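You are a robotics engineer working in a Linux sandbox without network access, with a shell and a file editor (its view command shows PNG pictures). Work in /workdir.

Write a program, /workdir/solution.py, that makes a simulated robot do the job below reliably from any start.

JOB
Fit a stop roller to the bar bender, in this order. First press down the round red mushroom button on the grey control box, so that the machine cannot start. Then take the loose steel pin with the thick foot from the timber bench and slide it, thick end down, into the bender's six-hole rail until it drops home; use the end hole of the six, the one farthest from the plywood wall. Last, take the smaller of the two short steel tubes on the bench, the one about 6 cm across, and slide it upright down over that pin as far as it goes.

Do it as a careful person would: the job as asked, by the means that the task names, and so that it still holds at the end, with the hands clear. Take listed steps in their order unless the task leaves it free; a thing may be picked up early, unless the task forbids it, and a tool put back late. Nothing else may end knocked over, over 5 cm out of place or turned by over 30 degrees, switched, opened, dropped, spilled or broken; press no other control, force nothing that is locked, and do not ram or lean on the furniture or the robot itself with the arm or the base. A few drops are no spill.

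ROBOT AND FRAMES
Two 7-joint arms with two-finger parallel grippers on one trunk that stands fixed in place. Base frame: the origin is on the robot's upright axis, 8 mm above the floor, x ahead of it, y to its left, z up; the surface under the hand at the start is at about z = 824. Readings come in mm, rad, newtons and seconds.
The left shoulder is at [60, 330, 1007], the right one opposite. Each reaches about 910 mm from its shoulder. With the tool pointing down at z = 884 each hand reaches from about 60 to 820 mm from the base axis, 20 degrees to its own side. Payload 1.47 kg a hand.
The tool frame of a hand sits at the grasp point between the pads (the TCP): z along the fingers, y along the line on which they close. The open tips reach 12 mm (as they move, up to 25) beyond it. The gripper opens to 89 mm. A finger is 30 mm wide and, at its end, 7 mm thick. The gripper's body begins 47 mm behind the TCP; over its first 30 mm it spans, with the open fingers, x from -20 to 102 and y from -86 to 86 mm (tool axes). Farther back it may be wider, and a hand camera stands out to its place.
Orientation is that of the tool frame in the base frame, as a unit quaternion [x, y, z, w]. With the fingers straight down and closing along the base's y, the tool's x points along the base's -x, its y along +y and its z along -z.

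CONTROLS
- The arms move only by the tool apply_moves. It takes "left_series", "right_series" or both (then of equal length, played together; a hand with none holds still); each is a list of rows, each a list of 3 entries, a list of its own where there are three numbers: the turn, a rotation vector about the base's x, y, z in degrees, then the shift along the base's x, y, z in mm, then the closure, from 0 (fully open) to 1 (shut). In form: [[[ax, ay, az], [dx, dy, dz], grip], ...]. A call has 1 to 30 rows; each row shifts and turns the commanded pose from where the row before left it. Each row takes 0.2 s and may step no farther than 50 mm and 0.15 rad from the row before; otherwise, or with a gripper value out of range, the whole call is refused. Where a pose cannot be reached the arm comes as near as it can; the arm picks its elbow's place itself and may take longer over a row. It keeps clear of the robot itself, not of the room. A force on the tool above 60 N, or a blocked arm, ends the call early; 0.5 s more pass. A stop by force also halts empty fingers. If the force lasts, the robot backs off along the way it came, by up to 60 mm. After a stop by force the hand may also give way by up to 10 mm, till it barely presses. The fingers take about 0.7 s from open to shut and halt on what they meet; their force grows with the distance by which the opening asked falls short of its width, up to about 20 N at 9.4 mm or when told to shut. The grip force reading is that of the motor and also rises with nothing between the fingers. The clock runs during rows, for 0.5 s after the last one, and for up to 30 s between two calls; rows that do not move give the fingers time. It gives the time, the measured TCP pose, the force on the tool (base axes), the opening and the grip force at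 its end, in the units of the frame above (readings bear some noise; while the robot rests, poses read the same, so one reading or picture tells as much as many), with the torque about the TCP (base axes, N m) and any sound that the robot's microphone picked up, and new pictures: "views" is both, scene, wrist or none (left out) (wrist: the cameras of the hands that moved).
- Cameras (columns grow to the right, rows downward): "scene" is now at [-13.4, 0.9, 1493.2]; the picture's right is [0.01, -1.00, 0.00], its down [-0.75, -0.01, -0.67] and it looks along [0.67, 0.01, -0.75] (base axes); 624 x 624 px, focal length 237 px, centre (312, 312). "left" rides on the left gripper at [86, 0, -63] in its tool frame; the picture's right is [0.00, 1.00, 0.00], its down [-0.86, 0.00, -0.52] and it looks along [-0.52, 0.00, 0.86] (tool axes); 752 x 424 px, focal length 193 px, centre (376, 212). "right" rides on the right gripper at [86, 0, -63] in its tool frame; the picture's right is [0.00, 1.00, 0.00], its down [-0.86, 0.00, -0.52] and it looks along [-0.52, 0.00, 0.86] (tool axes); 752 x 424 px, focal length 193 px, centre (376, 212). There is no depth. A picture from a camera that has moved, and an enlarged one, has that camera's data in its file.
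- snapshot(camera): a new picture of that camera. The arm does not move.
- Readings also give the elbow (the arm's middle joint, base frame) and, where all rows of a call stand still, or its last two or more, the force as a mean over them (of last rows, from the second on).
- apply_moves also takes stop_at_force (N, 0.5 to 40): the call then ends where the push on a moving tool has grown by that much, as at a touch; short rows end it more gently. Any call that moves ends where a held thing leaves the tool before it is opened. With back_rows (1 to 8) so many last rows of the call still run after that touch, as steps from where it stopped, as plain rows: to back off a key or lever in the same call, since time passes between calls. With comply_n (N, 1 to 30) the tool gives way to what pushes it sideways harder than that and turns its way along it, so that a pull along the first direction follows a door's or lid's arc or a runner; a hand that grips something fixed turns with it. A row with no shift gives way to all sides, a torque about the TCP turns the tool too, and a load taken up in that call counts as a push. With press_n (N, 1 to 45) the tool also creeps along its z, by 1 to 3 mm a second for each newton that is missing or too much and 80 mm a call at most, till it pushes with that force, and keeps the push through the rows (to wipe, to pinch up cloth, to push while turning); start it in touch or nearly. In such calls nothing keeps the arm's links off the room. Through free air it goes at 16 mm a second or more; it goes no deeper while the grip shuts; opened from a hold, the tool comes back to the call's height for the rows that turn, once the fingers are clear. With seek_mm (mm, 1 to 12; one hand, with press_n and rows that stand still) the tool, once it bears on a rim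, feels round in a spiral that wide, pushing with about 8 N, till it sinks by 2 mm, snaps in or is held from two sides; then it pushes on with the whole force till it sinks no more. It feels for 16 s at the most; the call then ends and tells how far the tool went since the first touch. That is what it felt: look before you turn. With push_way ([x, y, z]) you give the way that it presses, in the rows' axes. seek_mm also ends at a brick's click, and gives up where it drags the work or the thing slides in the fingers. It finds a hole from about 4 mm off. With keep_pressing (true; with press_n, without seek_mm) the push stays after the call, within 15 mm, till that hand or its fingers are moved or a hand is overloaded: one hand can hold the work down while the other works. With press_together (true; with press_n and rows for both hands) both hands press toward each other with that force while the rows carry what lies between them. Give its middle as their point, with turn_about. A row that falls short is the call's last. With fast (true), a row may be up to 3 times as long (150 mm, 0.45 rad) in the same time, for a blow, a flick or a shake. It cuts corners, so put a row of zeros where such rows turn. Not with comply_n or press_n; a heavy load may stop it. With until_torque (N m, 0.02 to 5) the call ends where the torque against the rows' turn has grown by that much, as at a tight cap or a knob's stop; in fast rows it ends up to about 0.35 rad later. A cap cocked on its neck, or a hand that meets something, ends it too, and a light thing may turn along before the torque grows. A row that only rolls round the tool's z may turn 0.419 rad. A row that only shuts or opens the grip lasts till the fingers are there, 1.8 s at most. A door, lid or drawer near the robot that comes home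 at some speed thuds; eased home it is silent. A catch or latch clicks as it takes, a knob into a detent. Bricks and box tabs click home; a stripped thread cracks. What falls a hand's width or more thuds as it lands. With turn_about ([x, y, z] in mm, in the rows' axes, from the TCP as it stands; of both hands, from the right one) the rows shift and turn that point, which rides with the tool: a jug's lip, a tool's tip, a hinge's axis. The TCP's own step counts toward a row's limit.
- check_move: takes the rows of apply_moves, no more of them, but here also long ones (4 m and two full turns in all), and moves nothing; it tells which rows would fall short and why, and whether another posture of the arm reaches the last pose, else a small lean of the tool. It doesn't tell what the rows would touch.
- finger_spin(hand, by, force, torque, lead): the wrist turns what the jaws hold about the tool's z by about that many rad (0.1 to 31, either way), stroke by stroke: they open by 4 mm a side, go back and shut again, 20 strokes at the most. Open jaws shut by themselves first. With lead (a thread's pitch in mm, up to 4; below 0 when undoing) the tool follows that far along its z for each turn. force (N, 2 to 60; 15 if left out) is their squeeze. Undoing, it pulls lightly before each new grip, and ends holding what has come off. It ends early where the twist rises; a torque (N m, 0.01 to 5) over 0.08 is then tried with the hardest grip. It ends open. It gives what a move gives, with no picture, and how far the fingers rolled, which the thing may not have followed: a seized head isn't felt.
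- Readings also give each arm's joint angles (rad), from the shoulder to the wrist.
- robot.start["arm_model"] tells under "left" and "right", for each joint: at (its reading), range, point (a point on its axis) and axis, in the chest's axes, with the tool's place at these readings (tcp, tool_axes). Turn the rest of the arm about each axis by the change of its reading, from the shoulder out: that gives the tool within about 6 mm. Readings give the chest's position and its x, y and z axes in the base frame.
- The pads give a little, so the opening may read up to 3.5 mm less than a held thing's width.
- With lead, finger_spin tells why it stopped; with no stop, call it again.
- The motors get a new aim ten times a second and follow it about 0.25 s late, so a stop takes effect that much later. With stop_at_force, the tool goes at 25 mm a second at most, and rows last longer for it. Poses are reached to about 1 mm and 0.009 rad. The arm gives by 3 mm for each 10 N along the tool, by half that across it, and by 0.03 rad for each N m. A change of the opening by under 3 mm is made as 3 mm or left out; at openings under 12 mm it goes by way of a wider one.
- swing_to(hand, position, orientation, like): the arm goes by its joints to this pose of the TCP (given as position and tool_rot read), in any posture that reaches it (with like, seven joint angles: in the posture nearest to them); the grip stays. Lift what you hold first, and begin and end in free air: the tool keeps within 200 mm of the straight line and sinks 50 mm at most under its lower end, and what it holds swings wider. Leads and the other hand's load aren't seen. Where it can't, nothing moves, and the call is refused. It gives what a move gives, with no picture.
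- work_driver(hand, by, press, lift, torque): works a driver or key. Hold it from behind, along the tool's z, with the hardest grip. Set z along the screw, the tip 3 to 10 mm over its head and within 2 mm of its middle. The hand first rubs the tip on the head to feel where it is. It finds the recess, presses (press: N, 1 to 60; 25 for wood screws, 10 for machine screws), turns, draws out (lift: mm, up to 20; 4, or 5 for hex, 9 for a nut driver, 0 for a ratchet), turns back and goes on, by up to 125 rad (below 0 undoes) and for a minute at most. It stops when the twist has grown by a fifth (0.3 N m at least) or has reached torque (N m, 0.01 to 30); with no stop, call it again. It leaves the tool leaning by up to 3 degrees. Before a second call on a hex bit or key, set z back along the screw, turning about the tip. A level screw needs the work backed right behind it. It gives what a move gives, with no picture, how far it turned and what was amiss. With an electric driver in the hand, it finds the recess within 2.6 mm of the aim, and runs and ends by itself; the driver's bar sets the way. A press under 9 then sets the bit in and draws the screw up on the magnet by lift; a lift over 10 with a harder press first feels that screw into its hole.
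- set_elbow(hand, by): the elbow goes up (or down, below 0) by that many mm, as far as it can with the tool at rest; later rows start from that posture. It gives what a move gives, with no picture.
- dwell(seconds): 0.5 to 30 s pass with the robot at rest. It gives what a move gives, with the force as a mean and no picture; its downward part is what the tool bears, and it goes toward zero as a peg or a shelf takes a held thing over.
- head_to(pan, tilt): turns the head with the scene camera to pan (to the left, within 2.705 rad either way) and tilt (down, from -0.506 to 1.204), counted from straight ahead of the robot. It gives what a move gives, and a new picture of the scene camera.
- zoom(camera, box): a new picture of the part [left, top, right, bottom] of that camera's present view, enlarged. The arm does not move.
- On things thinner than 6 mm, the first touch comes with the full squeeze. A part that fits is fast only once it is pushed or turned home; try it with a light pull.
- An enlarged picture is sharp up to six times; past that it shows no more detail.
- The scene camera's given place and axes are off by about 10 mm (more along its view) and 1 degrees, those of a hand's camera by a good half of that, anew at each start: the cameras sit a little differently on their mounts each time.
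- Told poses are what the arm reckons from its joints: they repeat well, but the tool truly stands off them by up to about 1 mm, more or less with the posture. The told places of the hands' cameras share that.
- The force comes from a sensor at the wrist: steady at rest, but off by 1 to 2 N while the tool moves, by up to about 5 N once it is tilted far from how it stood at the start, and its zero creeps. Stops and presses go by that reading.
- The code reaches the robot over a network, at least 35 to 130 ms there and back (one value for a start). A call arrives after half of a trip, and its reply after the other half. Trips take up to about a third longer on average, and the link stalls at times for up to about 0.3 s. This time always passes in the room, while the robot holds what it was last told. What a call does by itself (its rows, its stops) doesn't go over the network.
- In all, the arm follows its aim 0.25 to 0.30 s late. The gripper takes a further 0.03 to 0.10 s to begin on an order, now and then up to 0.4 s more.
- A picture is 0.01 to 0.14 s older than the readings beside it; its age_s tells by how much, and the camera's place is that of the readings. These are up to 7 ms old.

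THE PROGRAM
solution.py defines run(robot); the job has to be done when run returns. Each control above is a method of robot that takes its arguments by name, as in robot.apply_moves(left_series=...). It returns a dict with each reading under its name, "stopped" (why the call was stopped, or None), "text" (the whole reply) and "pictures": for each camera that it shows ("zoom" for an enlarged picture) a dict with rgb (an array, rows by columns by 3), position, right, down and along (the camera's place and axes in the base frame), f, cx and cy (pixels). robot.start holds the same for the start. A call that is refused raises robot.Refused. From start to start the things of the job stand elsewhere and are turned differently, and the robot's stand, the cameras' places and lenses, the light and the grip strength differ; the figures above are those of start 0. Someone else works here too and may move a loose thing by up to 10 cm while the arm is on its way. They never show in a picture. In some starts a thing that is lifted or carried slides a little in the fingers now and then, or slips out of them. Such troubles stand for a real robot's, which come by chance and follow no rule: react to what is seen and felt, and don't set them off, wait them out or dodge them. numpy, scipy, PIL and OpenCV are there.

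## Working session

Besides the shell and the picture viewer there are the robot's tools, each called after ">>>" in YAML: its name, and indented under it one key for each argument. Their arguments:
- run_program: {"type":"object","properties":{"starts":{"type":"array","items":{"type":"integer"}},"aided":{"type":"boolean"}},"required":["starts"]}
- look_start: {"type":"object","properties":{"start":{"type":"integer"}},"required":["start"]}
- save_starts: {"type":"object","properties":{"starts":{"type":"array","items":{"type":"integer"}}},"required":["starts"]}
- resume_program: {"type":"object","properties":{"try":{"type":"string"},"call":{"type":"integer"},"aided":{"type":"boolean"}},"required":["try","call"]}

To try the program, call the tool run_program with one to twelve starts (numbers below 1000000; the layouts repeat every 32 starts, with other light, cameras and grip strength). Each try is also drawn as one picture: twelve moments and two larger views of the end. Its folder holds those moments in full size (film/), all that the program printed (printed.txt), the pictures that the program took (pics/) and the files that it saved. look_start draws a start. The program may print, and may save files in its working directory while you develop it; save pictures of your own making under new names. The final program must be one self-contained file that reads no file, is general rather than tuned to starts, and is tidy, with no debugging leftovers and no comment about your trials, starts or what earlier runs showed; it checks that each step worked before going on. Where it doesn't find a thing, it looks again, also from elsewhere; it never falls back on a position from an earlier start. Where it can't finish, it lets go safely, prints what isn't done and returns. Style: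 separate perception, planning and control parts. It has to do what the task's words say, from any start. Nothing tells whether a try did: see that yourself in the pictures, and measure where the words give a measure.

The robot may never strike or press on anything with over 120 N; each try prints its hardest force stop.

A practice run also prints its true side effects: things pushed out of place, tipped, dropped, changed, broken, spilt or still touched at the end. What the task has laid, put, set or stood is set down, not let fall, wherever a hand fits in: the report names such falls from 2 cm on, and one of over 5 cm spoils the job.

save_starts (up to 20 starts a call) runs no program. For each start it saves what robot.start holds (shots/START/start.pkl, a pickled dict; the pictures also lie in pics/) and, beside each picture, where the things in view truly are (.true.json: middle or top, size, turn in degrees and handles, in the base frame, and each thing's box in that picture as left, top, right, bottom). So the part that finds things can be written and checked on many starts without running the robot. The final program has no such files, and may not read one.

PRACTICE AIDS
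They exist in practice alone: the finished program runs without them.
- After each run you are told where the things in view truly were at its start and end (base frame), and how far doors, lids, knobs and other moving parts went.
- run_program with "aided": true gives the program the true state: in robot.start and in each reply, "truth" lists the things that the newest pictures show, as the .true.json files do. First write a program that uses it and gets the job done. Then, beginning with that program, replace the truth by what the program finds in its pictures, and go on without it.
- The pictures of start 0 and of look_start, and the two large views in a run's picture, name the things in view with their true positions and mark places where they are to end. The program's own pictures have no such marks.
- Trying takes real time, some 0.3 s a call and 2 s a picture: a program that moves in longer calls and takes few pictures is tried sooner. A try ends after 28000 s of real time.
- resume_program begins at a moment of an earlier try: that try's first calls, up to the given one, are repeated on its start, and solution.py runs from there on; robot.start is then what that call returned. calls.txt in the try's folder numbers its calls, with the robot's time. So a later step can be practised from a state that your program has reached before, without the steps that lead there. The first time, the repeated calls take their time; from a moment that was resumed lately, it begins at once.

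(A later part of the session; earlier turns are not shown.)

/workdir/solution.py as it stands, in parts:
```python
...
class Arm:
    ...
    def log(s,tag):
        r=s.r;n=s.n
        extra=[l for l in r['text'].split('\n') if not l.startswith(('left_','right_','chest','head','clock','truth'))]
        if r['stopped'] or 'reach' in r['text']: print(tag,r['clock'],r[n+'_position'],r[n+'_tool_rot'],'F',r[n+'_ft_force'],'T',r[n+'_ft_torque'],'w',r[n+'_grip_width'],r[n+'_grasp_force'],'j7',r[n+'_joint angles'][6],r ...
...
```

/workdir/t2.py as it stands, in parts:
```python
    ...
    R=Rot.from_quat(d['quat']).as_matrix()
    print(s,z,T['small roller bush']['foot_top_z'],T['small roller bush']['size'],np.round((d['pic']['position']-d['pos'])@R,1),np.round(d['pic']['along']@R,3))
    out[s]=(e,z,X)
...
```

View /workdir/pics/a.png

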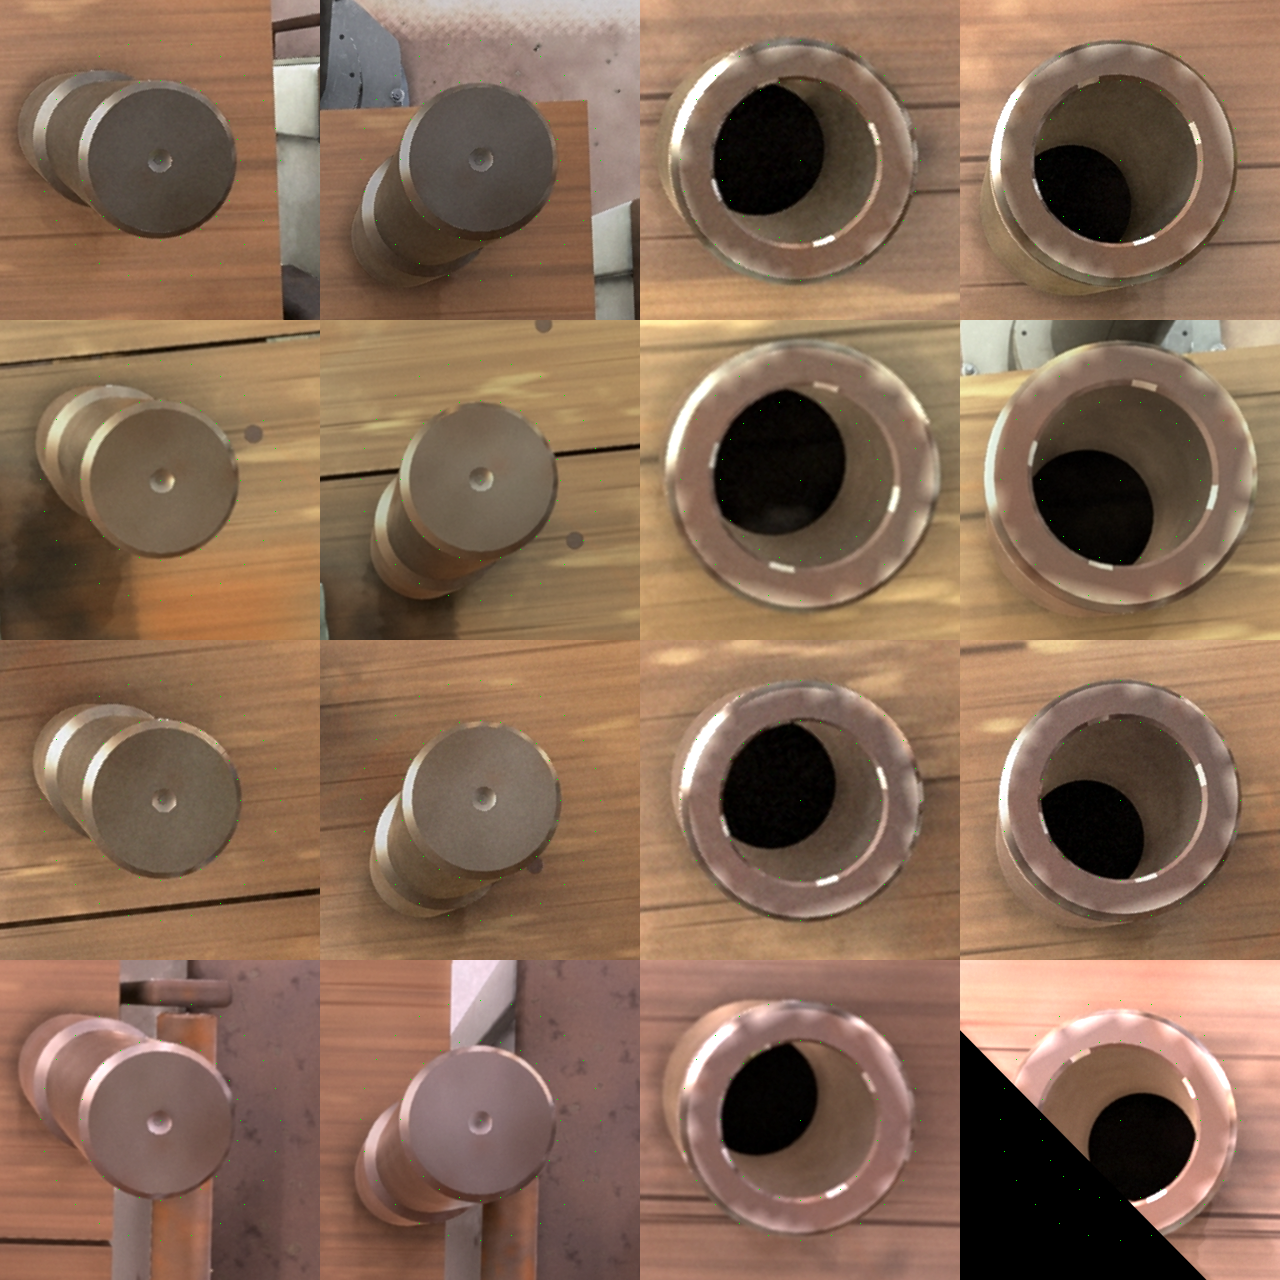

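```bash
cd /workdir; mkdir -p src; cat > src/a_head.py <<'E'
"""Fits a stop roller to the bar bender: emergency stop, then the pin, then the tube.

Lengths are in mm, forces in N and angles in degrees; places are in the base frame.
"""
import itertools
from dataclasses import dataclass, replace

import cv2
import numpy as np
from scipy.optimize import least_squares, minimize
from scipy.spatial.transform import Rotation

UP = np.array([0.0, 0.0, 1.0])


class Trouble(Exception):
    """A step that cannot be completed."""


def unit(vector):
    return vector / np.linalg.norm(vector, axis=-1, keepdims=True)


def direction(heading):
    return np.array([np.cos(np.radians(heading)), np.sin(np.radians(heading)), 0.0])


def heading_of(vector):
    return np.degrees(np.arctan2(vector[1], vector[0]))


def at_height(point, z):
    return np.array([point[0], point[1], z], float)


def plan_distance(a, b):
    return np.linalg.norm((a - b)[..., :2], axis=-1)


@dataclass
class Pose:
    """A place and an orientation of the tool."""
    position: np.ndarray
    rotation: Rotation


def finger_reach(opening):
    """How far the finger tips stand out beyond the grasp point at this opening."""
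    return np.interp(opening, [0, 25, 40, 65, 89], [24.5, 25, 24, 20, 12])
E
cat > src/b_perception.py <<'E'


# ----------------------------------------------------------------------------- perception

@dataclass(frozen=True)
class Solid:
    """A turned part, described by the edges that it shows.

    rings: (level along the axis, radius, face, flank); a ring is seen whole from the side
    that its face looks to (+1, -1, 0 for none), and its near half if it borders a flank.
    flanks: (from level, to level, radius) of the cylindrical stretches.
    """
    name: str
    radius: float
    length: float
    grip_radius: float = 0.0
    grip_depth: float = 0.0
    rings: tuple = ()
    flanks: tuple = ()

    def scaled(self, across, along):
        return replace(
            self, radius=self.radius * across, length=self.length * along,
            grip_radius=self.grip_radius * across,
            rings=tuple((h * along, r * across, *sight) for h, r, *sight in self.rings),
            flanks=tuple((a * along, b * along, r * across) for a, b, r in self.flanks))


PIN = Solid("pin", 24, 120, 20, 25,
            rings=((120, 18, 1, True), (118, 20, 1, True), (56, 20, 0, True), (53, 24, 0, True),
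                   (2, 24, -1, True)),
            flanks=((2, 53, 24), (56, 118, 20)))
TUBE = Solid("tube", 32, 56.5, 32, 17,
             rings=((56.5, 21.8, 1, False), (56.5, 29.5, 1, True), (54, 32, 1, True),
                    (0, 21.8, -1, False), (2, 32, -1, True)),
             flanks=((2, 54, 32),))
HOLE = Solid("hole", 25, 0, rings=((0, 25, 1, False),))
BUTTON = Solid("button", 20, 4, rings=((0, 20, 1, True),))
BAR = Solid("bar", 6, 200, flanks=((0, 100, 6), (100, 200, 6)))


@dataclass
class Thing:
    """A solid at a place: the middle of its foot, and its axis from foot to top."""
    solid: Solid
    foot: np.ndarray
    axis: np.ndarray
    score: float = 0.0

    @property
    def top(self):
        return self.foot + self.solid.length * self.axis

    @property
    def middle(self):
        return (self.foot + self.top) / 2

    def carried(self, old, new):
        """The thing after the tool that holds it has gone from one pose to another."""
        turn = new.rotation * old.rotation.inv()
        return replace(self, foot=new.position + turn.apply(self.foot - old.position),
                       axis=turn.apply(self.axis))


class View:
    """A picture from the hand camera, with the camera's place and its edges."""

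    def __init__(self, picture, tool, opening, mount):
        self.rgb = np.asarray(picture["rgb"], np.float32)
        self.f = picture["f"]
        self.centre = np.array([picture["cx"], picture["cy"]]) - 0.5
        self.tool, self.opening = tool, opening
        self.told_position = np.array(picture["position"], float)
        axes = np.column_stack([picture[name] for name in ("right", "down", "along")])
        self.told_axes = Rotation.from_matrix(axes).as_matrix()
        self.remount(mount)

    def remount(self, mount):
        """Applies the camera's shift and turn on its mount."""
        self.position = self.told_position + self.told_axes @ mount[:3]
        self.axes = self.told_axes @ Rotation.from_rotvec(mount[3:]).as_matrix()
        self.clear = self._clear_of_gripper()
        self._fields = {}

    def project(self, points):
        local = (points - self.position) @ self.axes
        return self.centre + self.f * local[..., :2] / np.maximum(local[..., 2:], 1.0)

    def sample(self, image, pixels):
        """Values of an image at pixels (rows by columns by 2), zero outside it."""
        return cv2.remap(image, np.clip(pixels, -9, 9999).astype(np.float32), None,
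                         cv2.INTER_LINEAR)

    def edges(self, spread):
        """Per pixel: edge strength times the doubled angle's cosine and sine, and clearness.

        With no spread the edges stay peaked, for measuring; with a spread (pixels), weak
        and strong edges count alike and are widened, for searching.
        """
        if spread not in self._fields:
            tone = cv2.GaussianBlur(np.log(self.rgb + 12), (0, 0), 1.0)
            gx, gy = (cv2.Scharr(tone, -1, *order, scale=1 / 32) for order in ((1, 0), (0, 1)))
            xx, yy, xy = (gx * gx).mean(2), (gy * gy).mean(2), (gx * gy).mean(2)
            strength = np.sqrt(xx + yy) + 1e-6
            floor = np.median(strength) + 0.002
            if spread:
                scale = 1 / (strength ** 2 + (1.5 * floor) ** 2)
            else:
                scale = 1 / (strength * (cv2.dilate(strength, np.ones((7, 7))) + 2 * floor))
            field = np.dstack([(xx - yy) * scale, 2 * xy * scale, np.ones_like(xx)])
            field *= self.clear[..., None]
            self._fields[spread] = cv2.GaussianBlur(field, (0, 0), spread) if spread else field
        return self._fields[spread]

    def _clear_of_gripper(self):
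        clear = np.ones(self.rgb.shape[:2], np.float32)
        half, tip = self.opening / 2, finger_reach(self.opening) + 2
        finger = [(half - 1, tip), (half + 10, tip), (half - 1, -30), (half + 18, -30)]
        link = [(half - 3, -25), (half + 22, -25), (half - 30, -62), (half + 30, -62)]
        body = [(0, -45), (90, -45), (0, -85), (90, -85)]
        for side, section in itertools.product((1, -1), (finger, link, body)):
            corners = [(x, side * y, z) for x in (-18, 18) for y, z in section]
            pixels = self.project(self.tool.position + self.tool.rotation.apply(corners))
            cv2.fillConvexPoly(clear, cv2.convexHull(pixels.astype(np.int32)), 0)
        return clear


def plane_grid(area, z, step):
    """Points that cover an area (x from, x to, y from, y to) at one height."""
    x, y = np.meshgrid(np.arange(area[0], area[1], step, dtype=float),
                       np.arange(area[2], area[3], step, dtype=float), indexing="ij")
    return np.dstack([x, y, np.full_like(x, z)])


def around(point, reach):
    return point[0] - reach, point[0] + reach, point[1] - reach, point[1] + reach


def landmarks(view, z):
    """Rays (camera axes), rough places and descriptors of marks on the work surfaces."""
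    grid = plane_grid(around(view.position, 540), z, 1.5)
    pixels = view.project(grid)
    steep = plan_distance(grid, view.position) < 1.7 * (view.position[2] - z)
    usable = ((view.sample(view.clear, pixels) > 0.99) & steep).astype(np.float32)
    tone = view.sample(np.log(view.rgb.mean(2) + 12), pixels)

    def smooth(image):
        return cv2.GaussianBlur(image, (0, 0), 12)

    detail = (tone - smooth(tone * usable) / (smooth(usable) + 1e-6)) * usable
    detail /= np.sqrt(smooth(detail ** 2) + 0.04 ** 2)
    image = np.clip(128 + 45 * detail, 0, 255).astype(np.uint8)
    sift = cv2.SIFT_create(3000, enable_precise_upscale=True)
    found = sift.detect(image, cv2.erode(usable.astype(np.uint8), np.ones((13, 13))))
    upright = {k.pt: cv2.KeyPoint(*k.pt, k.size, 0, k.response, k.octave)
               for k in found if k.size < 20}
    if len(upright) < 10:
        raise Trouble("the hand camera shows no detail")
    keys, descriptors = sift.compute(image, list(upright.values()))
    places = grid[0, 0] + 1.5 * np.array([(k.pt[1], k.pt[0], 0) for k in keys])
    rays = unit((places - view.position) @ view.axes)
    return rays, places, np.sqrt(descriptors / (descriptors.sum(1, keepdims=True) + 1e-6))


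def matched_rays(views, z):
    """For each mark seen twice: the two views' numbers and the two rays."""
    marks = [landmarks(view, z) for view in views]
    pairs, rays = [], []
    for i, j in itertools.combinations(range(len(views)), 2):
        (rays_i, places_i, looks_i), (rays_j, places_j, looks_j) = marks[i], marks[j]
        unlike = np.sqrt(np.maximum(2 - 2 * looks_i @ looks_j.T, 0))
        for k in (0, 1):
            unlike[np.abs(np.subtract.outer(places_i[:, k], places_j[:, k])) > 110] = 9
        best = unlike.argmin(1)
        first, second = np.partition(unlike, 1, axis=1)[:, :2].T
        mutual = unlike.argmin(0)[best] == np.arange(len(best))
        good = mutual & (first < 0.8 * second) & (first < 0.5)
        pairs += [(i, j)] * good.sum()
        rays.append(np.stack([rays_i[good], rays_j[best[good]]], axis=1))
    return np.array(pairs, int).reshape(-1, 2), np.concatenate(rays)


def calibrate(views, rough_z):
    """Finds how the camera sits on its mount, and the height of the bench top."""
    pairs, rays = matched_rays(views, rough_z)
    told_positions = np.array([view.told_position for view in views])
    told_axes = np.array([view.told_axes for view in views])

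    def triangulate(mount):
        eyes = (told_positions + told_axes @ mount[:3])[pairs]
        axes = (told_axes @ Rotation.from_rotvec(mount[3:]).as_matrix())[pairs]
        a, b = np.einsum("nkij,nkj->kni", axes, rays)
        normal, base = np.cross(a, b), eyes[:, 1] - eyes[:, 0]
        square = (normal ** 2).sum(1) + 1e-9
        depth = (np.cross(base, b) * normal).sum(1) / square
        return (base * normal).sum(1) / np.sqrt(square), eyes[:, 0] + a * depth[:, None]

    spread = np.array([6, 6, 6, 0.01, 0.01, 0.01])
    mount = np.zeros(6)
    for tolerance in (6, 2, 1):
        mount = least_squares(lambda m: np.r_[triangulate(m)[0], 0.3 * m / spread], mount,
                              loss="cauchy", f_scale=tolerance, x_scale=spread).x
    misses, points = triangulate(mount)
    heights = points[np.abs(misses) < 1.5, 2]
    if len(heights) < 150:
        raise Trouble("the hand camera's pictures do not fit together")
    levels = np.arange(rough_z - 60, rough_z + 60, 0.25)
    return mount, levels[np.exp(-np.subtract.outer(levels, heights) ** 2 / 6).sum(1).argmax()]


def outline(solid, feet, axis, eye, count):
    """Points, tangents (as long as their piece of edge) and visibility of a solid's edges."""
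    level = ((eye - feet) @ axis)[:, None]
    radial = eye - feet - level * axis + 1e-6
    distance = np.linalg.norm(radial, axis=1, keepdims=True)
    near = (radial / distance)[:, None]
    aside = np.cross(axis, near)
    angles = (np.arange(count) + 0.5) * 2 * np.pi / count
    cos, sin = np.cos(angles)[:, None], np.sin(angles)[:, None]
    points, tangents, visible = [], [], []
    for height, radius, face, flank in solid.rings:
        points.append(height * axis + radius * (cos * near + sin * aside))
        tangents.append((cos * aside - sin * near) * (2 * np.pi * radius / count))
        visible.append((face * (level - height) > 0) | (flank & (cos.T > radius / distance)))
    pieces = count // 4
    for (low, high, radius), side in itertools.product(solid.flanks, (1, -1)):
        grazing = np.minimum(radius / distance, 1)[:, None]
        heights = low + (high - low) * (np.arange(pieces)[:, None] + 0.5) / pieces
        points.append(heights * axis
                      + radius * (grazing * near + side * np.sqrt(1 - grazing ** 2) * aside))
        tangents.append(np.broadcast_to(axis * (high - low) / pieces, points[-1].shape))
        visible.append(np.repeat(distance > 1.3 * radius, pieces, axis=1))
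    return feet[:, None] + np.hstack(points), np.hstack(tangents), np.hstack(visible)


def edge_match(views, solid, feet, axis, slack, count=20):
    """How well the pictures' edges bear out the solid at each of these places (up to 1).

    slack is how far (mm) an edge may lie off and still count; 0 asks for the exact place.
    """
    total, weight = np.zeros(len(feet)), np.zeros(len(feet))
    for view in views:
        span = np.linalg.norm(feet.mean(0) + solid.length * axis - view.position)
        field = view.edges(max(round(slack * view.f / span), 1) / 2 if slack else 0)
        for part in np.array_split(np.arange(len(feet)), len(feet) // 1000 + 1):
            points, tangents, visible = outline(solid, feet[part], axis, view.position, count)
            pixels = view.project(points)
            du, dv = np.moveaxis(view.project(points + 0.01 * tangents) - pixels, 2, 0) * 100
            square = du * du + dv * dv + 1e-9
            depth = np.maximum((points - view.position) @ view.axes[:, 2], 0)
            length = visible * np.sqrt(square) * depth / view.f
            cos, sin, clear = np.moveaxis(view.sample(field, pixels), 2, 0)
            total[part] += (length * (cos * (dv * dv - du * du) - 2 * sin * du * dv) / square).sum(1)
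            weight[part] += (length * clear).sum(1)
    return total / (weight + len(views) * solid.radius)


def peaks(grid, scores, apart, count):
    """The best places of a grid, no two of them close together, with their scores."""
    places, scores = grid.reshape(-1, 3), scores.ravel().copy()
    found = []
    for _ in range(count):
        best = scores.argmax()
        found.append((places[best], scores[best]))
        scores[plan_distance(places, places[best]) < apart] = -1
    return found


def search(views, solid, area, z, axis=UP, step=3.0, count=1):
    """The likeliest places of a solid whose foot is at height z within an area."""
    grid = plane_grid(area, z, step)
    scores = edge_match(views, solid, grid.reshape(-1, 3), axis, step, 16)
    return [Thing(solid, foot, axis, score)
            for foot, score in peaks(grid, scores, 1.5 * solid.radius, count)]


def refine(views, thing, free):
    """Fits a thing to the pictures' edges.

    free names what may change: x, y, z (place), a, b (lean of the axis), r, l (size).
    """
    sideways = unit(np.cross(thing.axis, np.eye(3)[np.abs(thing.axis).argmin()]))
    lengthways = np.cross(thing.axis, sideways)
    length = max(thing.solid.length, 1)

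    def changed(values):
        d = {**dict.fromkeys("xyzabrl", 0.0), **dict(zip(free, values))}
        solid = thing.solid.scaled(1 + 0.5 * d["r"] / thing.solid.radius, 1 + d["l"] / length)
        axis = unit(thing.axis + 2 * (d["a"] * sideways + d["b"] * lengthways) / length)
        top = thing.top + [d["x"], d["y"], d["z"]] + d["l"] * thing.axis
        return Thing(solid, top - solid.length * axis, axis)

    def misfit(values, slack):
        trial = changed(values)
        match = edge_match(views, trial.solid, trial.foot[None], trial.axis, slack, 72)[0]
        return 1e-4 * values @ values - match

    values = np.zeros(len(free))
    for slack, step in ((2.0, 2.0), (0, 0.7), (0, -0.5)):
        simplex = values + np.vstack([np.zeros(len(free)), step * np.eye(len(free))])
        values = minimize(misfit, values, args=(slack,), method="Nelder-Mead",
                          options={"initial_simplex": simplex, "xatol": 0.05, "fatol": 1e-3}).x
    return replace(changed(values), score=-misfit(values, 1.0))


def redness(views, grid):
    """How red the places of a grid look, on the mean over the views that show them."""
    total, weight = 0, 0
    for view in views:
        red, green, blue = np.moveaxis(view.rgb, 2, 0)
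        share = (red - np.maximum(green, blue)) / (red + 15)
        pixels = view.project(grid)
        total = total + view.sample(np.clip((share - 0.33) * 6, 0, 1) * view.clear, pixels)
        weight = weight + view.sample(view.clear, pixels)
    return total / (weight + 0.5)
E
cat > dev.py <<'E'
import pickle,glob,numpy as np
exec(''.join(open(f).read() for f in sorted(glob.glob('src/[ab]_*.py'))))
def load(s,tag,mount=np.zeros(6)):
    D=pickle.load(open(f'runs/005_start{s}/data.pkl','rb'))
    D=[d for d in D if d['tag']==tag]
    return [View(d['pic'],Pose(d['pos'],Rotation.from_quat(d['quat'])),88.8,mount) for d in D],D[-1]['truth']
S=(1,2,3,4,5,6,7,8,10,11,12,14)
np.set_printoptions(precision=1,suppress=True)
E
cat > t3.py <<'E'
from dev import *
import time
cal={}
for s in S:
    V,T=load(s,'survey');t=time.time()
    m,z=calibrate(V,824);cal[s]=(m,z)
    for v in V:v.remount(m)
    print(s,m[:3],'bench err',z-T['small roller bush']['foot_top_z'][0],round(time.time()-t,1))
    for sol,n,h in ((PIN,'spare stop pin',0),(TUBE,'small roller bush',0),(BUTTON,'emergency stop',115)):
        t=time.time()
        c=search(V,sol,(280,820,-480,300),z+h,step=4,count=3)
        print('   ',sol.name,*[f"{(k.foot-T[n]['centre'])[:2]} {k.score:.2f}" for k in c],round(time.time()-t,1))
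    c=search(V,HOLE,(350,1000,150,560),z+18.5,step=4,count=8)
    print('    holes',*[f"{(k.foot-T['first pin rail hole']['top'])[:2].astype(int)} {k.score:.2f}" for k in c])
pickle.dump(cal,open('cal.pkl','wb'))
E
python3 t3.py; python3 -c "
import pickle
for s in range(16):
    st=pickle.load(open(f'shots/{s}/start.pkl','rb'));print(s,st['left_joint angles'],st['right_joint angles'],st['right_tool_rot'])"
```

```text
1 [-0.5 -1.6  7.9] bench err -1.0 2.4
    pin [ 2. -2.] 0.46 [ -42. -150.] 0.28 [ -14. -422.] 0.27 1.9
    tube [ 0. -2.] 0.51 [ 132. -274.] 0.20 [272. 470.] 0.19 1.7
    button [-54. 390.] 0.43 [  2. 114.] 0.37 [ 2. -2.] 0.34 0.3
    holes [61 -7] 0.76 [1 1] 0.72 [101 233] 0.71 [121 -15] 0.70 [297 -31] 0.65 [365 -39] 0.64 [237 -27] 0.63 [301 141] 0.49
2 [ 1.3 -8.8 -0.2] bench err 0.0 2.4
    pin [0. 2.] 0.43 [ 112. -282.] 0.26 [ 244. -450.] 0.18 1.9
    tube [0. 1.] 0.53 [ 160. -207.] 0.28 [ 264. -123.] 0.19 1.6
    button [ 0. -3.] 0.37 [-340.  373.] 0.34 [-84. -75.] 0.22 0.3
    holes [299  10] 0.73 [59  2] 0.72 [123   2] 0.71 [367  14] 0.70 [-1 -2] 0.68 [239  10] 0.66 [275 182] 0.56 [103 142] 0.41
3 [ 6.1  1.5 -0.6] bench err 1.0 2.1
    pin [ 0. -1.] 0.46 [ 168. -241.] 0.26 [ 256. -529.] 0.20 1.8
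    tube [0. 0.] 0.49 [ 216. -236.] 0.24 [ 116. -312.] 0.24 1.6
    button [-349.  432.] 0.38 [ 3. -4.] 0.31 [-173.  612.] 0.25 0.3
    holes [60  3] 0.72 [ 0 -1] 0.69 [236  11] 0.69 [120   3] 0.66 [300  11] 0.63 [368  15] 0.62 [ 64 243] 0.61 [272 183] 0.48
4 [-2.4  0.8  1.3] bench err 0.25 2.2
    pin [ 2. -1.] 0.43 [  14. -357.] 0.21 [-234. -141.] 0.19 1.8
    tube [-2.  4.] 0.56 [ 286. -272.] 0.28 [ 382. -176.] 0.28 1.6
    button [-110.  283.] 0.46 [ 2. -1.] 0.41 [-18. 111.] 0.21 0.3
    holes [121  14] 0.72 [61  6] 0.72 [237  26] 0.71 [1 2] 0.69 [365  38] 0.64 [297  30] 0.62 [265 202] 0.54 [ 93 150] 0.40
5 [ 0.6 -2.   8.9] bench err -0.75 1.9
    pin [1. 2.] 0.47 [-239. -122.] 0.21 [ -59. -466.] 0.20 1.9
    tube [-2.  1.] 0.49 [ 226. -303.] 0.30 [ 314. -211.] 0.27 1.6
    button [1. 2.] 0.45 [-47. 298.] 0.44 [-87. -74.] 0.23 0.3
    holes [122   8] 0.74 [58  4] 0.74 [298  20] 0.72 [238  16] 0.69 [-2  0] 0.67 [270 192] 0.63 [366  24] 0.61 [ 98 148] 0.42
6 [-2.7  2.8  4.3] bench err -1.0 2.2
    pin [1. 0.] 0.48 [ -23. -444.] 0.25 [ -43. -376.] 0.23 1.9
    tube [0. 2.] 0.55 [ 152. -234.] 0.31 [ 168. -282.] 0.27 1.7
    button [-34. 276.] 0.46 [-2.  0.] 0.33 [-70. -64.] 0.26 0.3
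    holes [122   4] 0.69 [298  16] 0.68 [58  4] 0.68 [234  12] 0.66 [-2  0] 0.66 [366  20] 0.62 [270 188] 0.56 [ 98 144] 0.42
7 [-6.8 -3.  -5.4] bench err -2.0 2.3
    pin [ 0. -1.] 0.39 [  64. -353.] 0.22 [ 312. -425.] 0.21 1.8
    tube [0. 2.] 0.51 [ 176. -198.] 0.26 [ 264. -114.] 0.19 1.5
    button [0. 0.] 0.38 [-316.  428.] 0.37 [-72. -76.] 0.25 0.3
    holes [299  17] 0.73 [123   9] 0.71 [59  5] 0.71 [367  21] 0.70 [235  13] 0.68 [-1  1] 0.67 [271 189] 0.63 [ 99 145] 0.40
8 [-1.   1.6 -2.3] bench err 0.5 2.2
    pin [-1.  2.] 0.41 [ 131. -378.] 0.23 [ 215. -282.] 0.21 1.8
    tube [2. 0.] 0.38 [ 226. -308.] 0.30 [ 326. -200.] 0.19 1.6
    button [3. 0.] 0.43 [-217.  284.] 0.35 [-17. 108.] 0.23 0.3
    holes [122  13] 0.72 [62  9] 0.70 [2 1] 0.69 [366  41] 0.68 [238  29] 0.67 [298  33] 0.67 [70 73] 0.29 [-46 -15] 0.24
10 [ 1.7  1.4 15.2] bench err 0.5 2.0
    pin [-3.  2.] 0.43 [ 265. -498.] 0.24 [  93. -190.] 0.21 1.9
    tube [-2.  0.] 0.39 [ 190. -352.] 0.29 [ 314. -264.] 0.28 1.7
    button [-3.  2.] 0.40 [-367.  430.] 0.32 [-95. -70.] 0.25 0.3
    holes [59  3] 0.71 [123   3] 0.68 [-1  3] 0.66 [235   7] 0.66 [299   7] 0.63 [367   7] 0.57 [107 143] 0.34 [79 63] 0.28
11 [-1.4  0.9  0.7] bench err -1.25 2.2
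    pin [1. 1.] 0.44 [  -7. -479.] 0.28 [ -35. -115.] 0.21 1.9
    tube [-1.  0.] 0.48 [  55. -408.] 0.31 [ 167. -316.] 0.24 1.6
    button [ 3. -2.] 0.46 [-89. 398.] 0.36 [-33. 194.] 0.23 0.3
    holes [121   6] 0.58 [ 1 -2] 0.50 [237  14] 0.50 [365  18] 0.49 [297  14] 0.43 [61  2] 0.42 [ 97 146] 0.37 [81 62] 0.34
12 [ 3.5 -1.3  0.3] bench err -0.5 2.4
    pin [0. 1.] 0.39 [ 196. -355.] 0.25 [ 108. -203.] 0.24 1.9
    tube [1. 3.] 0.57 [  61. -221.] 0.24 [ 173. -177.] 0.22 1.8
    button [0. 1.] 0.34 [-268.  329.] 0.33 [  4. 113.] 0.32 0.3
    holes [121 -13] 0.70 [101 231] 0.69 [57 -9] 0.67 [361 -41] 0.65 [ 1 -1] 0.64 [297 -33] 0.62 [233 -25] 0.60 [297 139] 0.54
14 [9.  1.1 8.9] bench err -1.0 2.1
    pin [ 0. -1.] 0.45 [ -84. -357.] 0.22 [  80. -561.] 0.20 1.8
    tube [-3. -1.] 0.46 [ 197. -229.] 0.29 [ 293. -149.] 0.26 1.6
    button [ 1. -1.] 0.42 [-183.  459.] 0.34 [-87. -65.] 0.27 0.3
    holes [61 -3] 0.75 [121  -3] 0.75 [237  -7] 0.73 [1 1] 0.71 [301  -7] 0.66 [365 -11] 0.58 [289 165] 0.54 [109 137] 0.35
0 [0.679, -0.178, -0.031, 1.576, -0.007, 1.744, -2.498] [1.227, -0.585, -0.445, 1.66, -0.264, 2.007, -2.407] [0.0, 1.0, 0.001, 0.0]
1 [0.586, -0.12, 0.209, 1.292, 0.026, 1.965, -2.337] [1.408, -0.648, -0.473, 1.534, -0.34, 2.171, -2.32] [-0.001, 1.0, 0.0, 0.0]
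2 [0.618, -0.169, -0.021, 1.412, -0.003, 1.897, -2.545] [1.037, -0.304, -0.361, 1.58, -0.11, 1.845, -2.48] [0.0, 1.0, 0.0, 0.0]
3 [1.086, -0.354, -0.391, 1.73, -0.133, 1.742, -2.447] [1.223, -0.342, -0.494, 1.475, -0.171, 1.963, -2.452] [0.001, 1.0, 0.001, 0.0]
4 [0.775, -0.23, -0.129, 1.649, -0.031, 1.721, -2.498] [1.335, -0.435, -0.534, 1.457, -0.244, 2.051, -2.412] [0.0, 1.0, 0.0, 0.0]
5 [0.538, -0.127, 0.075, 1.382, 0.01, 1.888, -2.527] [1.11, -0.284, -0.419, 1.497, -0.12, 1.904, -2.473] [0.0, 1.0, 0.0, 0.0]
6 [0.796, -0.267, -0.026, 1.452, -0.007, 1.955, -2.375] [-0.822, -0.122, -0.068, 1.415, -0.009, 1.848, 2.25] [0.0, 1.0, 0.0, 0.0]
7 [1.201, -0.368, -0.468, 1.599, -0.173, 1.869, -2.433] [1.213, -0.368, -0.478, 1.58, -0.178, 1.89, -2.435] [0.0, 1.0, -0.002, 0.0]
8 [0.785, -0.274, -0.047, 1.342, -0.016, 2.072, -2.409] [-0.848, -0.431, 0.093, 1.635, 0.042, 1.937, 2.395] [0.001, 1.0, 0.0, 0.0]
9 [0.613, -0.162, 0.12, 1.215, 0.023, 2.087, -2.4] [-0.759, -0.319, -0.042, 1.374, -0.016, 2.086, 2.335] [0.0, 1.0, 0.0, 0.0]
10 [1.749, -0.588, -0.688, 1.522, -0.414, 2.061, -2.197] [1.216, -0.389, -0.478, 1.593, -0.185, 1.89, -2.431] [-0.001, 1.0, 0.001, 0.001]
11 [0.726, -0.26, -0.143, 1.485, -0.038, 1.915, -2.569] [-0.578, -0.138, -0.103, 1.459, -0.016, 1.82, 2.457] [0.0, 1.0, 0.0, 0.0]
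12 [0.4, 0.489, 0.302, 0.742, -0.15, 1.927, -2.524] [-0.628, -0.272, -0.237, 1.243, -0.075, 2.161, 2.244] [0.0, 1.0, 0.0, 0.0]
13 [0.663, -0.26, 0.068, 1.431, 0.019, 1.97, -2.405] [0.679, -0.279, 0.014, 1.319, 0.005, 2.101, -2.445] [0.001, 1.0, 0.0, 0.0]
14 [0.77, -0.29, -0.023, 1.445, -0.007, 1.986, -2.396] [1.197, -0.4, -0.464, 1.648, -0.182, 1.85, -2.428] [0.0, 1.0, 0.0, 0.0]
15 [0.677, -0.284, 0.058, 1.485, 0.017, 1.939, -2.403] [1.347, -0.487, -0.518, 1.475, -0.271, 2.082, -2.398] [0.0, 1.0, -0.001, 0.0]
```

```bash
cd /workdir; cat >> src/b_perception.py <<'E'


def find_controls(views, area, bench_z):
    """The middle of the mushroom button's top, and the way along the box to the mains switch.

    Both are red; the button is the one with a round rim high above the lid.
    """
    grid = plane_grid(area, bench_z + BUTTON_RIM, 3.0)
    red = cv2.GaussianBlur(redness(views, grid), (0, 0), 3)
    rim = edge_match(views, BUTTON, grid.reshape(-1, 3), UP, 4.0).reshape(red.shape)
    (place, score), = peaks(grid, red * rim, 40, 1)
    if score < 0.1:
        return None
    button = refine(views, Thing(BUTTON, place, UP), "xyzr")
    grid = plane_grid(around(place, 240), bench_z + BOX_HEIGHT + 18, 3.0)
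    red = cv2.GaussianBlur(redness(views, grid), (0, 0), 4)
    (switch, score), = peaks(grid, red * (np.abs(plan_distance(grid, place) - 180) < 35), 40, 1)
    if score < 0.2:
        return None
    return button.top, unit(at_height(switch - button.top, 0))


def find_rail(views, area, bench_z):
    """The end hole on the robot's side of a row of six, and the way along the row to the wall."""
    holes = [hole for hole in search(views, HOLE, area, bench_z + RAIL_HEIGHT, step=4, count=14)
             if hole.score > 0.25]
    rows = []
    for first, last in itertools.permutations(holes, 2):
        way = unit(last.foot - first.foot)
        row = [hole for hole in holes
               if abs(np.cross(way, hole.foot - first.foot)[2]) < 7
               and (hole.foot - first.foot) @ (last.foot - hole.foot) >= 0]
        gaps = np.diff(sorted(hole.foot @ way for hole in row))
        if way[0] > 0 and len(row) == 6 and gaps.min() > 50 and np.sort(gaps)[-2] < 85:
            rows.append((sum(hole.score for hole in row), first, way))
    if not rows:
        return None
    _, hole, way = max(rows, key=lambda row: row[0])
    return refine(views, hole, "xyz"), way


def find_bars(views, hole):
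    """The top one of the bent bars that lie across the bender beside the hole."""
    offsets = np.arange(36.0, 90.0, 1.5)[:, None]
    best = None
    for heading in range(0, 360, 2):
        axis = direction(heading)
        feet = hole.foot + BARS_HEIGHT * UP - 30 * axis + np.vstack([offsets, -offsets]) * np.cross(UP, axis)
        scores = edge_match(views, BAR, feet, axis, 2.0, 32)
        if best is None or scores.max() > best.score:
            best = Thing(BAR, feet[scores.argmax()], axis, scores.max())
    return best
E
sed -i 's/^BAR = Solid(.*/&\nBOX_HEIGHT, BUTTON_RIM, RAIL_HEIGHT = 85, 115, 18.5    # above the bench top\nBARS_HEIGHT = 42                                        # top bar above the rail/' src/b_perception.py
cat > t4.py <<'E'
from dev import *
import time
cal=pickle.load(open('cal.pkl','rb'))
prof=0
for s in S:
    m,z=cal[s];V,T=load(s,'survey',m);t=time.time()
    b,w=find_controls(V,(450,900,-560,50),z);yaw=T['first pin rail hole']['yaw'];H=np.array(T['first pin rail hole']['top'])
    h,way=find_rail(V,(350,1000,150,560),z)
    bar=find_bars(V,h)
    print(s,'button',b-T['emergency stop']['centre'],round(heading_of(w)-yaw,1),'red',redness(V,b[None,None]-4*UP),'hole',h.foot-H,round(heading_of(way)-yaw,1),'bar',heading_of(bar.axis).round()-yaw,np.cross(bar.axis,bar.foot-h.foot)[2].round(1),bar.score.round(2),round(time.time()-t,1))
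    t=time.time()
    W,_=load(s,'holez',m);k=refine(W,h,'xyzr');k1=refine(W[1:],h,'xyz');print('   hole',k.foot-H,k.solid.radius.round(1),k.score.round(2),'single',k1.foot-H,end='')
    for sol,n,tag in ((PIN,'spare stop pin','pinz'),(TUBE,'small roller bush','bushz')):
        W,T2=load(s,tag,m);tr=at_height(T2[n]['centre'],T2[n]['foot_top_z'][1])
        k=refine(W,Thing(sol,at_height(tr,z)+[2,-2,0],UP),'xylr');k1=refine(W[1:],k,'xy')
        print(' |',sol.name,k.top-tr,(2*k.solid.radius-T2[n]['size'][0]).round(1),k.score.round(2),k1.top-tr,end='')
    print(round(time.time()-t,1))
    # profile
    W,T2=load(s,'pinz',m);k=refine(W,Thing(PIN,at_height(T2['spare stop pin']['centre'],z),UP),'xyz')
    hs=np.arange(44,64,1.)
    prof=prof+np.array([edge_match(V+W,Solid('',20,0,rings=((0,r,0,True),)),k.foot+hs[:,None]*UP,UP,0,40) for r in (20,21,22,23,24,25)])
print(hs);print((prof/12*100).astype(int))
E
python3 t4.py
```

```text
1 button [ 1.9 -1.9  8.5] 92.4 red [[0.7]] hole [ 1.4  0.4 48.2] -0.3 bar 46.0 40.5 0.8 1.8
   hole [ 1.5 -0.2 49.3] 24.5 0.76 single [ 0.9  0.6 46. ] | pin [ 1.5 -0.2 -0.6] -0.2 0.56 [ 1.5  0.  -0.6] | tube [ 1.8 -0.5 -2.3] -0.4 0.55 [ 1.5  1.5 -2.3]0.9
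2 button [-1.5  0.6 12.6] 91.6 red [[0.8]] hole [ 0.6 -0.  49.4] 0.5 bar 46.0 42.0 0.75 1.8
   hole [ 0.9 -0.5 50.9] 24.6 0.76 single [ 0.2  0.1 48. ] | pin [-0.1 -0.   0. ] -0.2 0.54 [-0.1  0.1  0. ] | tube [ 0.5 -1.1  0.8] 0.6 0.58 [ 0.5 -1.1  0.8]0.9
3 button [ 0.3 -0.9 11.2] 92.4 red [[0.8]] hole [ 0.5  0.4 50.3] 0.5 bar 46.0 40.5 0.79 1.9
   hole [ 0.9 -0.  51.5] 24.6 0.75 single [ 0.3  0.7 48.1] | pin [ 0.8 -0.4  1.1] -0.4 0.6 [ 0.7 -0.5  1.1] | tube [ 1.  -0.7  0.3] -0.7 0.56 [ 1.1 -0.6  0.3]0.9
4 button [-2.6  2.9 13. ] 91.4 red [[0.8]] hole [ 0.6  1.6 50.7] -0.4 bar 44.0 42.0 0.79 1.9
   hole [ 0.2  0.7 50.5] 24.6 0.76 single [-0.6  1.2 47.6] | pin [ 0.2 -0.1  0.7] -0.4 0.58 [ 0.2 -0.2  0.7] | tube [-0.5  0.2  2.2] -0.3 0.57 [-0.5  0.   2.2]0.9
5 button [-1.2  2.7 11.9] 90.7 red [[0.8]] hole [-0.5  0.8 50.4] -0.3 bar 44.0 40.5 0.77 1.7
   hole [-0.1  0.4 49.9] 24.7 0.74 single [-0.6  0.8 47.8] | pin [ 0.5  0.2 -0.6] -0.3 0.6 [ 0.4  0.1 -0.6] | tube [ 0.1 -0.2  0.2] -0.5 0.59 [-0.1 -0.5  0.2]0.8
6 button [-1.2 -0.2  8.4] 91.9 red [[0.8]] hole [-0.3 -0.2 49.1] 0.1 bar 45.0 42.0 0.66 1.8
   hole [-0.5 -0.6 48.8] 24.8 0.75 single [-0.8 -0.3 47.1] | pin [-0.3 -0.3 -1. ] -0.3 0.59 [-0.4 -0.3 -1. ] | tube [-0.  -1.9  2.5] -2.3 0.57 [ 0.7 -0.4  2.5]0.9
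7 button [0.3 1.5 9.4] 92.4 red [[0.9]] hole [ 0.2  0.6 48.1] 0.1 bar 45.0 42.0 0.67 1.8
   hole [ 0.9  0.1 48.7] 24.4 0.76 single [-0.1  0.8 44.4] | pin [ 0.3 -0.7 -1.2] -0.5 0.53 [ 0.3 -0.6 -1.2] | tube [ 2.  -1.1 -0. ] -1.3 0.54 [ 2. -1. -0.]0.9
8 button [ 0.1  1.2 12.5] 92.0 red [[0.9]] hole [ 0.5  1.7 50.7] 0.3 bar 46.0 40.5 0.64 1.8
   hole [ 0.4  0.7 50.9] 24.7 0.76 single [-0.1  1.1 48.5] | pin [-0.2  0.8  1.1] -0.3 0.54 [-0.2  0.8  1.1] | tube [ 0.8 -0.3  2.7] -1.1 0.56 [ 0.8 -0.3  2.7]0.9
10 button [-1.9  1.1 10.7] 91.8 red [[0.8]] hole [-0.8  1.  53.8] -0.4 bar 45.0 40.5 0.72 1.7
   hole [-0.5 -1.  53.1] 24.5 0.72 single [-1.1 -0.3 49.5] | pin [-0.4  1.   1.4] -0.5 0.51 [-0.4  0.7  1.4] | tube [-1.   0.3 -0.4] -0.6 0.56 [-1.3 -0.2 -0.4]0.8
11 button [-0.6  0.3 10.4] 92.1 red [[0.8]] hole [ 0.6  0.5 47.6] 0.1 bar 45.0 42.0 0.76 1.6
   hole [ 0.1  0.  49.6] 24.3 0.8 single [-0.9  0.9 44.7] | pin [ 0.7 -0.2 -0.7] -0.3 0.49 [ 0.6 -0.  -0.7] | tube [ 1.6 -0.7 -0.5] -1.3 0.51 [ 1.6 -0.6 -0.5]0.8
12 button [-0.7  1.   9.2] 92.5 red [[0.9]] hole [-0.8  0.6 49.2] 0.7 bar 45.0 40.5 0.81 1.8
   hole [-0.3  0.1 49.8] 24.6 0.75 single [-0.9  0.9 46.9] | pin [ 0.3  0.  -0.7] -0.1 0.52 [ 0.2  0.  -0.7] | tube [ 1.2 -0.1  0.2] 1.3 0.54 [ 1.2 -0.1  0.2]0.9
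14 button [-0.3  0.1 11. ] 91.2 red [[0.8]] hole [ 0.3  1.1 48.7] -0.9 bar 45.0 40.5 0.83 1.7
   hole [ 0.4  0.6 49.3] 24.7 0.74 single [ 0.   1.1 47. ] | pin [ 0.6 -0.  -0.3] -0.3 0.61 [ 0.5 -0.  -0.3] | tube [ -1.1  -2.9 -12.3] 4.6 0.22 [ -0.3  -1.8 -12.3]0.8
[44. 45. 46. 47. 48. 49. 50. 51. 52. 53. 54. 55. 56. 57. 58. 59. 60. 61.
 62. 63.]
[[ 7  8  9 11 12 13 13 13 12 12 12 13 17 22 26 29 30 29 27 24]
 [ 5  6  7  8  9 10 11 11 10  9  6  4  3  5  8 13 18 21 22 22]
 [ 9  9  9 10 10 11 12 13 14 13 12  9  5  2  2  3  7 11 13 15]
 [12 13 14 15 16 17 19 20 21 21 21 19 16 12  8  5  5  7  9 11]
 [ 8  9  9 10 11 13 15 17 20 23 26 27 28 27 24 20 17 15 14 15]
 [ 7  7  7  7  8  8  9 10 12 14 16 19 21 23 23 22 19 17 16 17]]
```

```bash
cd /workdir; sed -i 's/(56, 20, 0, True), (53, 24, 0, True)/(60, 20, 0, True), (56, 24, 0, True)/; s/flanks=((2, 53, 24), (56, 118, 20))/flanks=((2, 56, 24), (60, 118, 20))/; s/BOX_HEIGHT + 18/BOX_HEIGHT + 26/' src/b_perception.py
cat > t5.py <<'E'
from dev import *
cal=pickle.load(open('cal.pkl','rb'))
n='small roller bush'
rs=np.r_[np.arange(19.5,24,.5),np.arange(27,34,.5)]
P=0
for s in S[:-1]:
    m,z=cal[s];W,T=load(s,'bushz',m);tr=at_height(T[n]['centre'],z+T[n]['size'][2]);D=T[n]['size'][0]
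    k=refine(W,Thing(Solid('',21,0,rings=((0,21.5*D/64,1,False),)),tr,UP),'xyr')
    print(s,D,k.foot-tr,round(k.solid.rings[0][1]*64/D,2),k.score.round(2))
    hs=np.arange(-6,2,1.)
    P=P+np.array([edge_match(W,Solid('',20,0,rings=((0,r*D/64,1,True),)),k.foot+hs[:,None]*UP,UP,0,72) for r in rs])
print(hs)
for r,p in zip(rs,P): print(r,(p/11*100).astype(int))
E
python3 t5.py
```

```text
1 63.0 [ 1.7 -0.   0. ] 20.86 0.67
2 62.0 [-0.  -0.4  0. ] 21.73 0.64
3 63.0 [0.2 0.5 0. ] 21.64 0.63
4 69.0 [-0.8  0.4  0. ] 20.8 0.7
5 66.0 [-0.4 -0.1  0. ] 20.84 0.61
6 66.0 [-0.2 -0.8  0. ] 20.93 0.67
7 64.0 [ 1.1 -0.2  0. ] 20.67 0.62
8 61.0 [-0.6  0.8  0. ] 21.55 0.61
10 62.0 [-1.5  0.1  0. ] 20.86 0.6
11 62.0 [ 0.5 -0.3  0. ] 20.91 0.66
12 66.0 [0.7 0.7 0. ] 21.92 0.56
[-6. -5. -4. -3. -2. -1.  0.  1.]
19.5 [16 13 10  8  6  6  7 10]
20.0 [20 18 17 15 14 14 17 20]
20.5 [20 21 22 24 28 31 34 33]
21.0 [20 23 27 32 38 42 41 36]
21.5 [19 24 29 33 34 32 29 30]
22.0 [21 24 25 25 24 24 28 30]
22.5 [22 22 21 20 21 23 24 20]
23.0 [18 18 17 18 18 16 11  8]
23.5 [15 15 15 14 11  6  3  2]
27.0 [ 9 10 11 12 14 15 16 17]
27.5 [13 14 15 17 18 19 19 19]
28.0 [15 16 18 19 20 21 21 20]
28.5 [18 19 20 20 21 20 20 19]
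29.0 [22 22 22 21 20 19 18 18]
29.5 [24 25 25 25 24 24 26 32]
30.0 [23 24 25 26 29 33 39 38]
30.5 [22 22 23 26 29 32 29 25]
31.0 [21 22 24 25 25 23 21 21]
31.5 [26 27 27 26 25 25 23 20]
32.0 [31 31 31 32 32 28 23 19]
32.5 [29 30 31 30 25 20 17 16]
33.0 [25 26 23 19 14 12 12 12]
33.5 [21 18 14 10  8  8  8  9]
```

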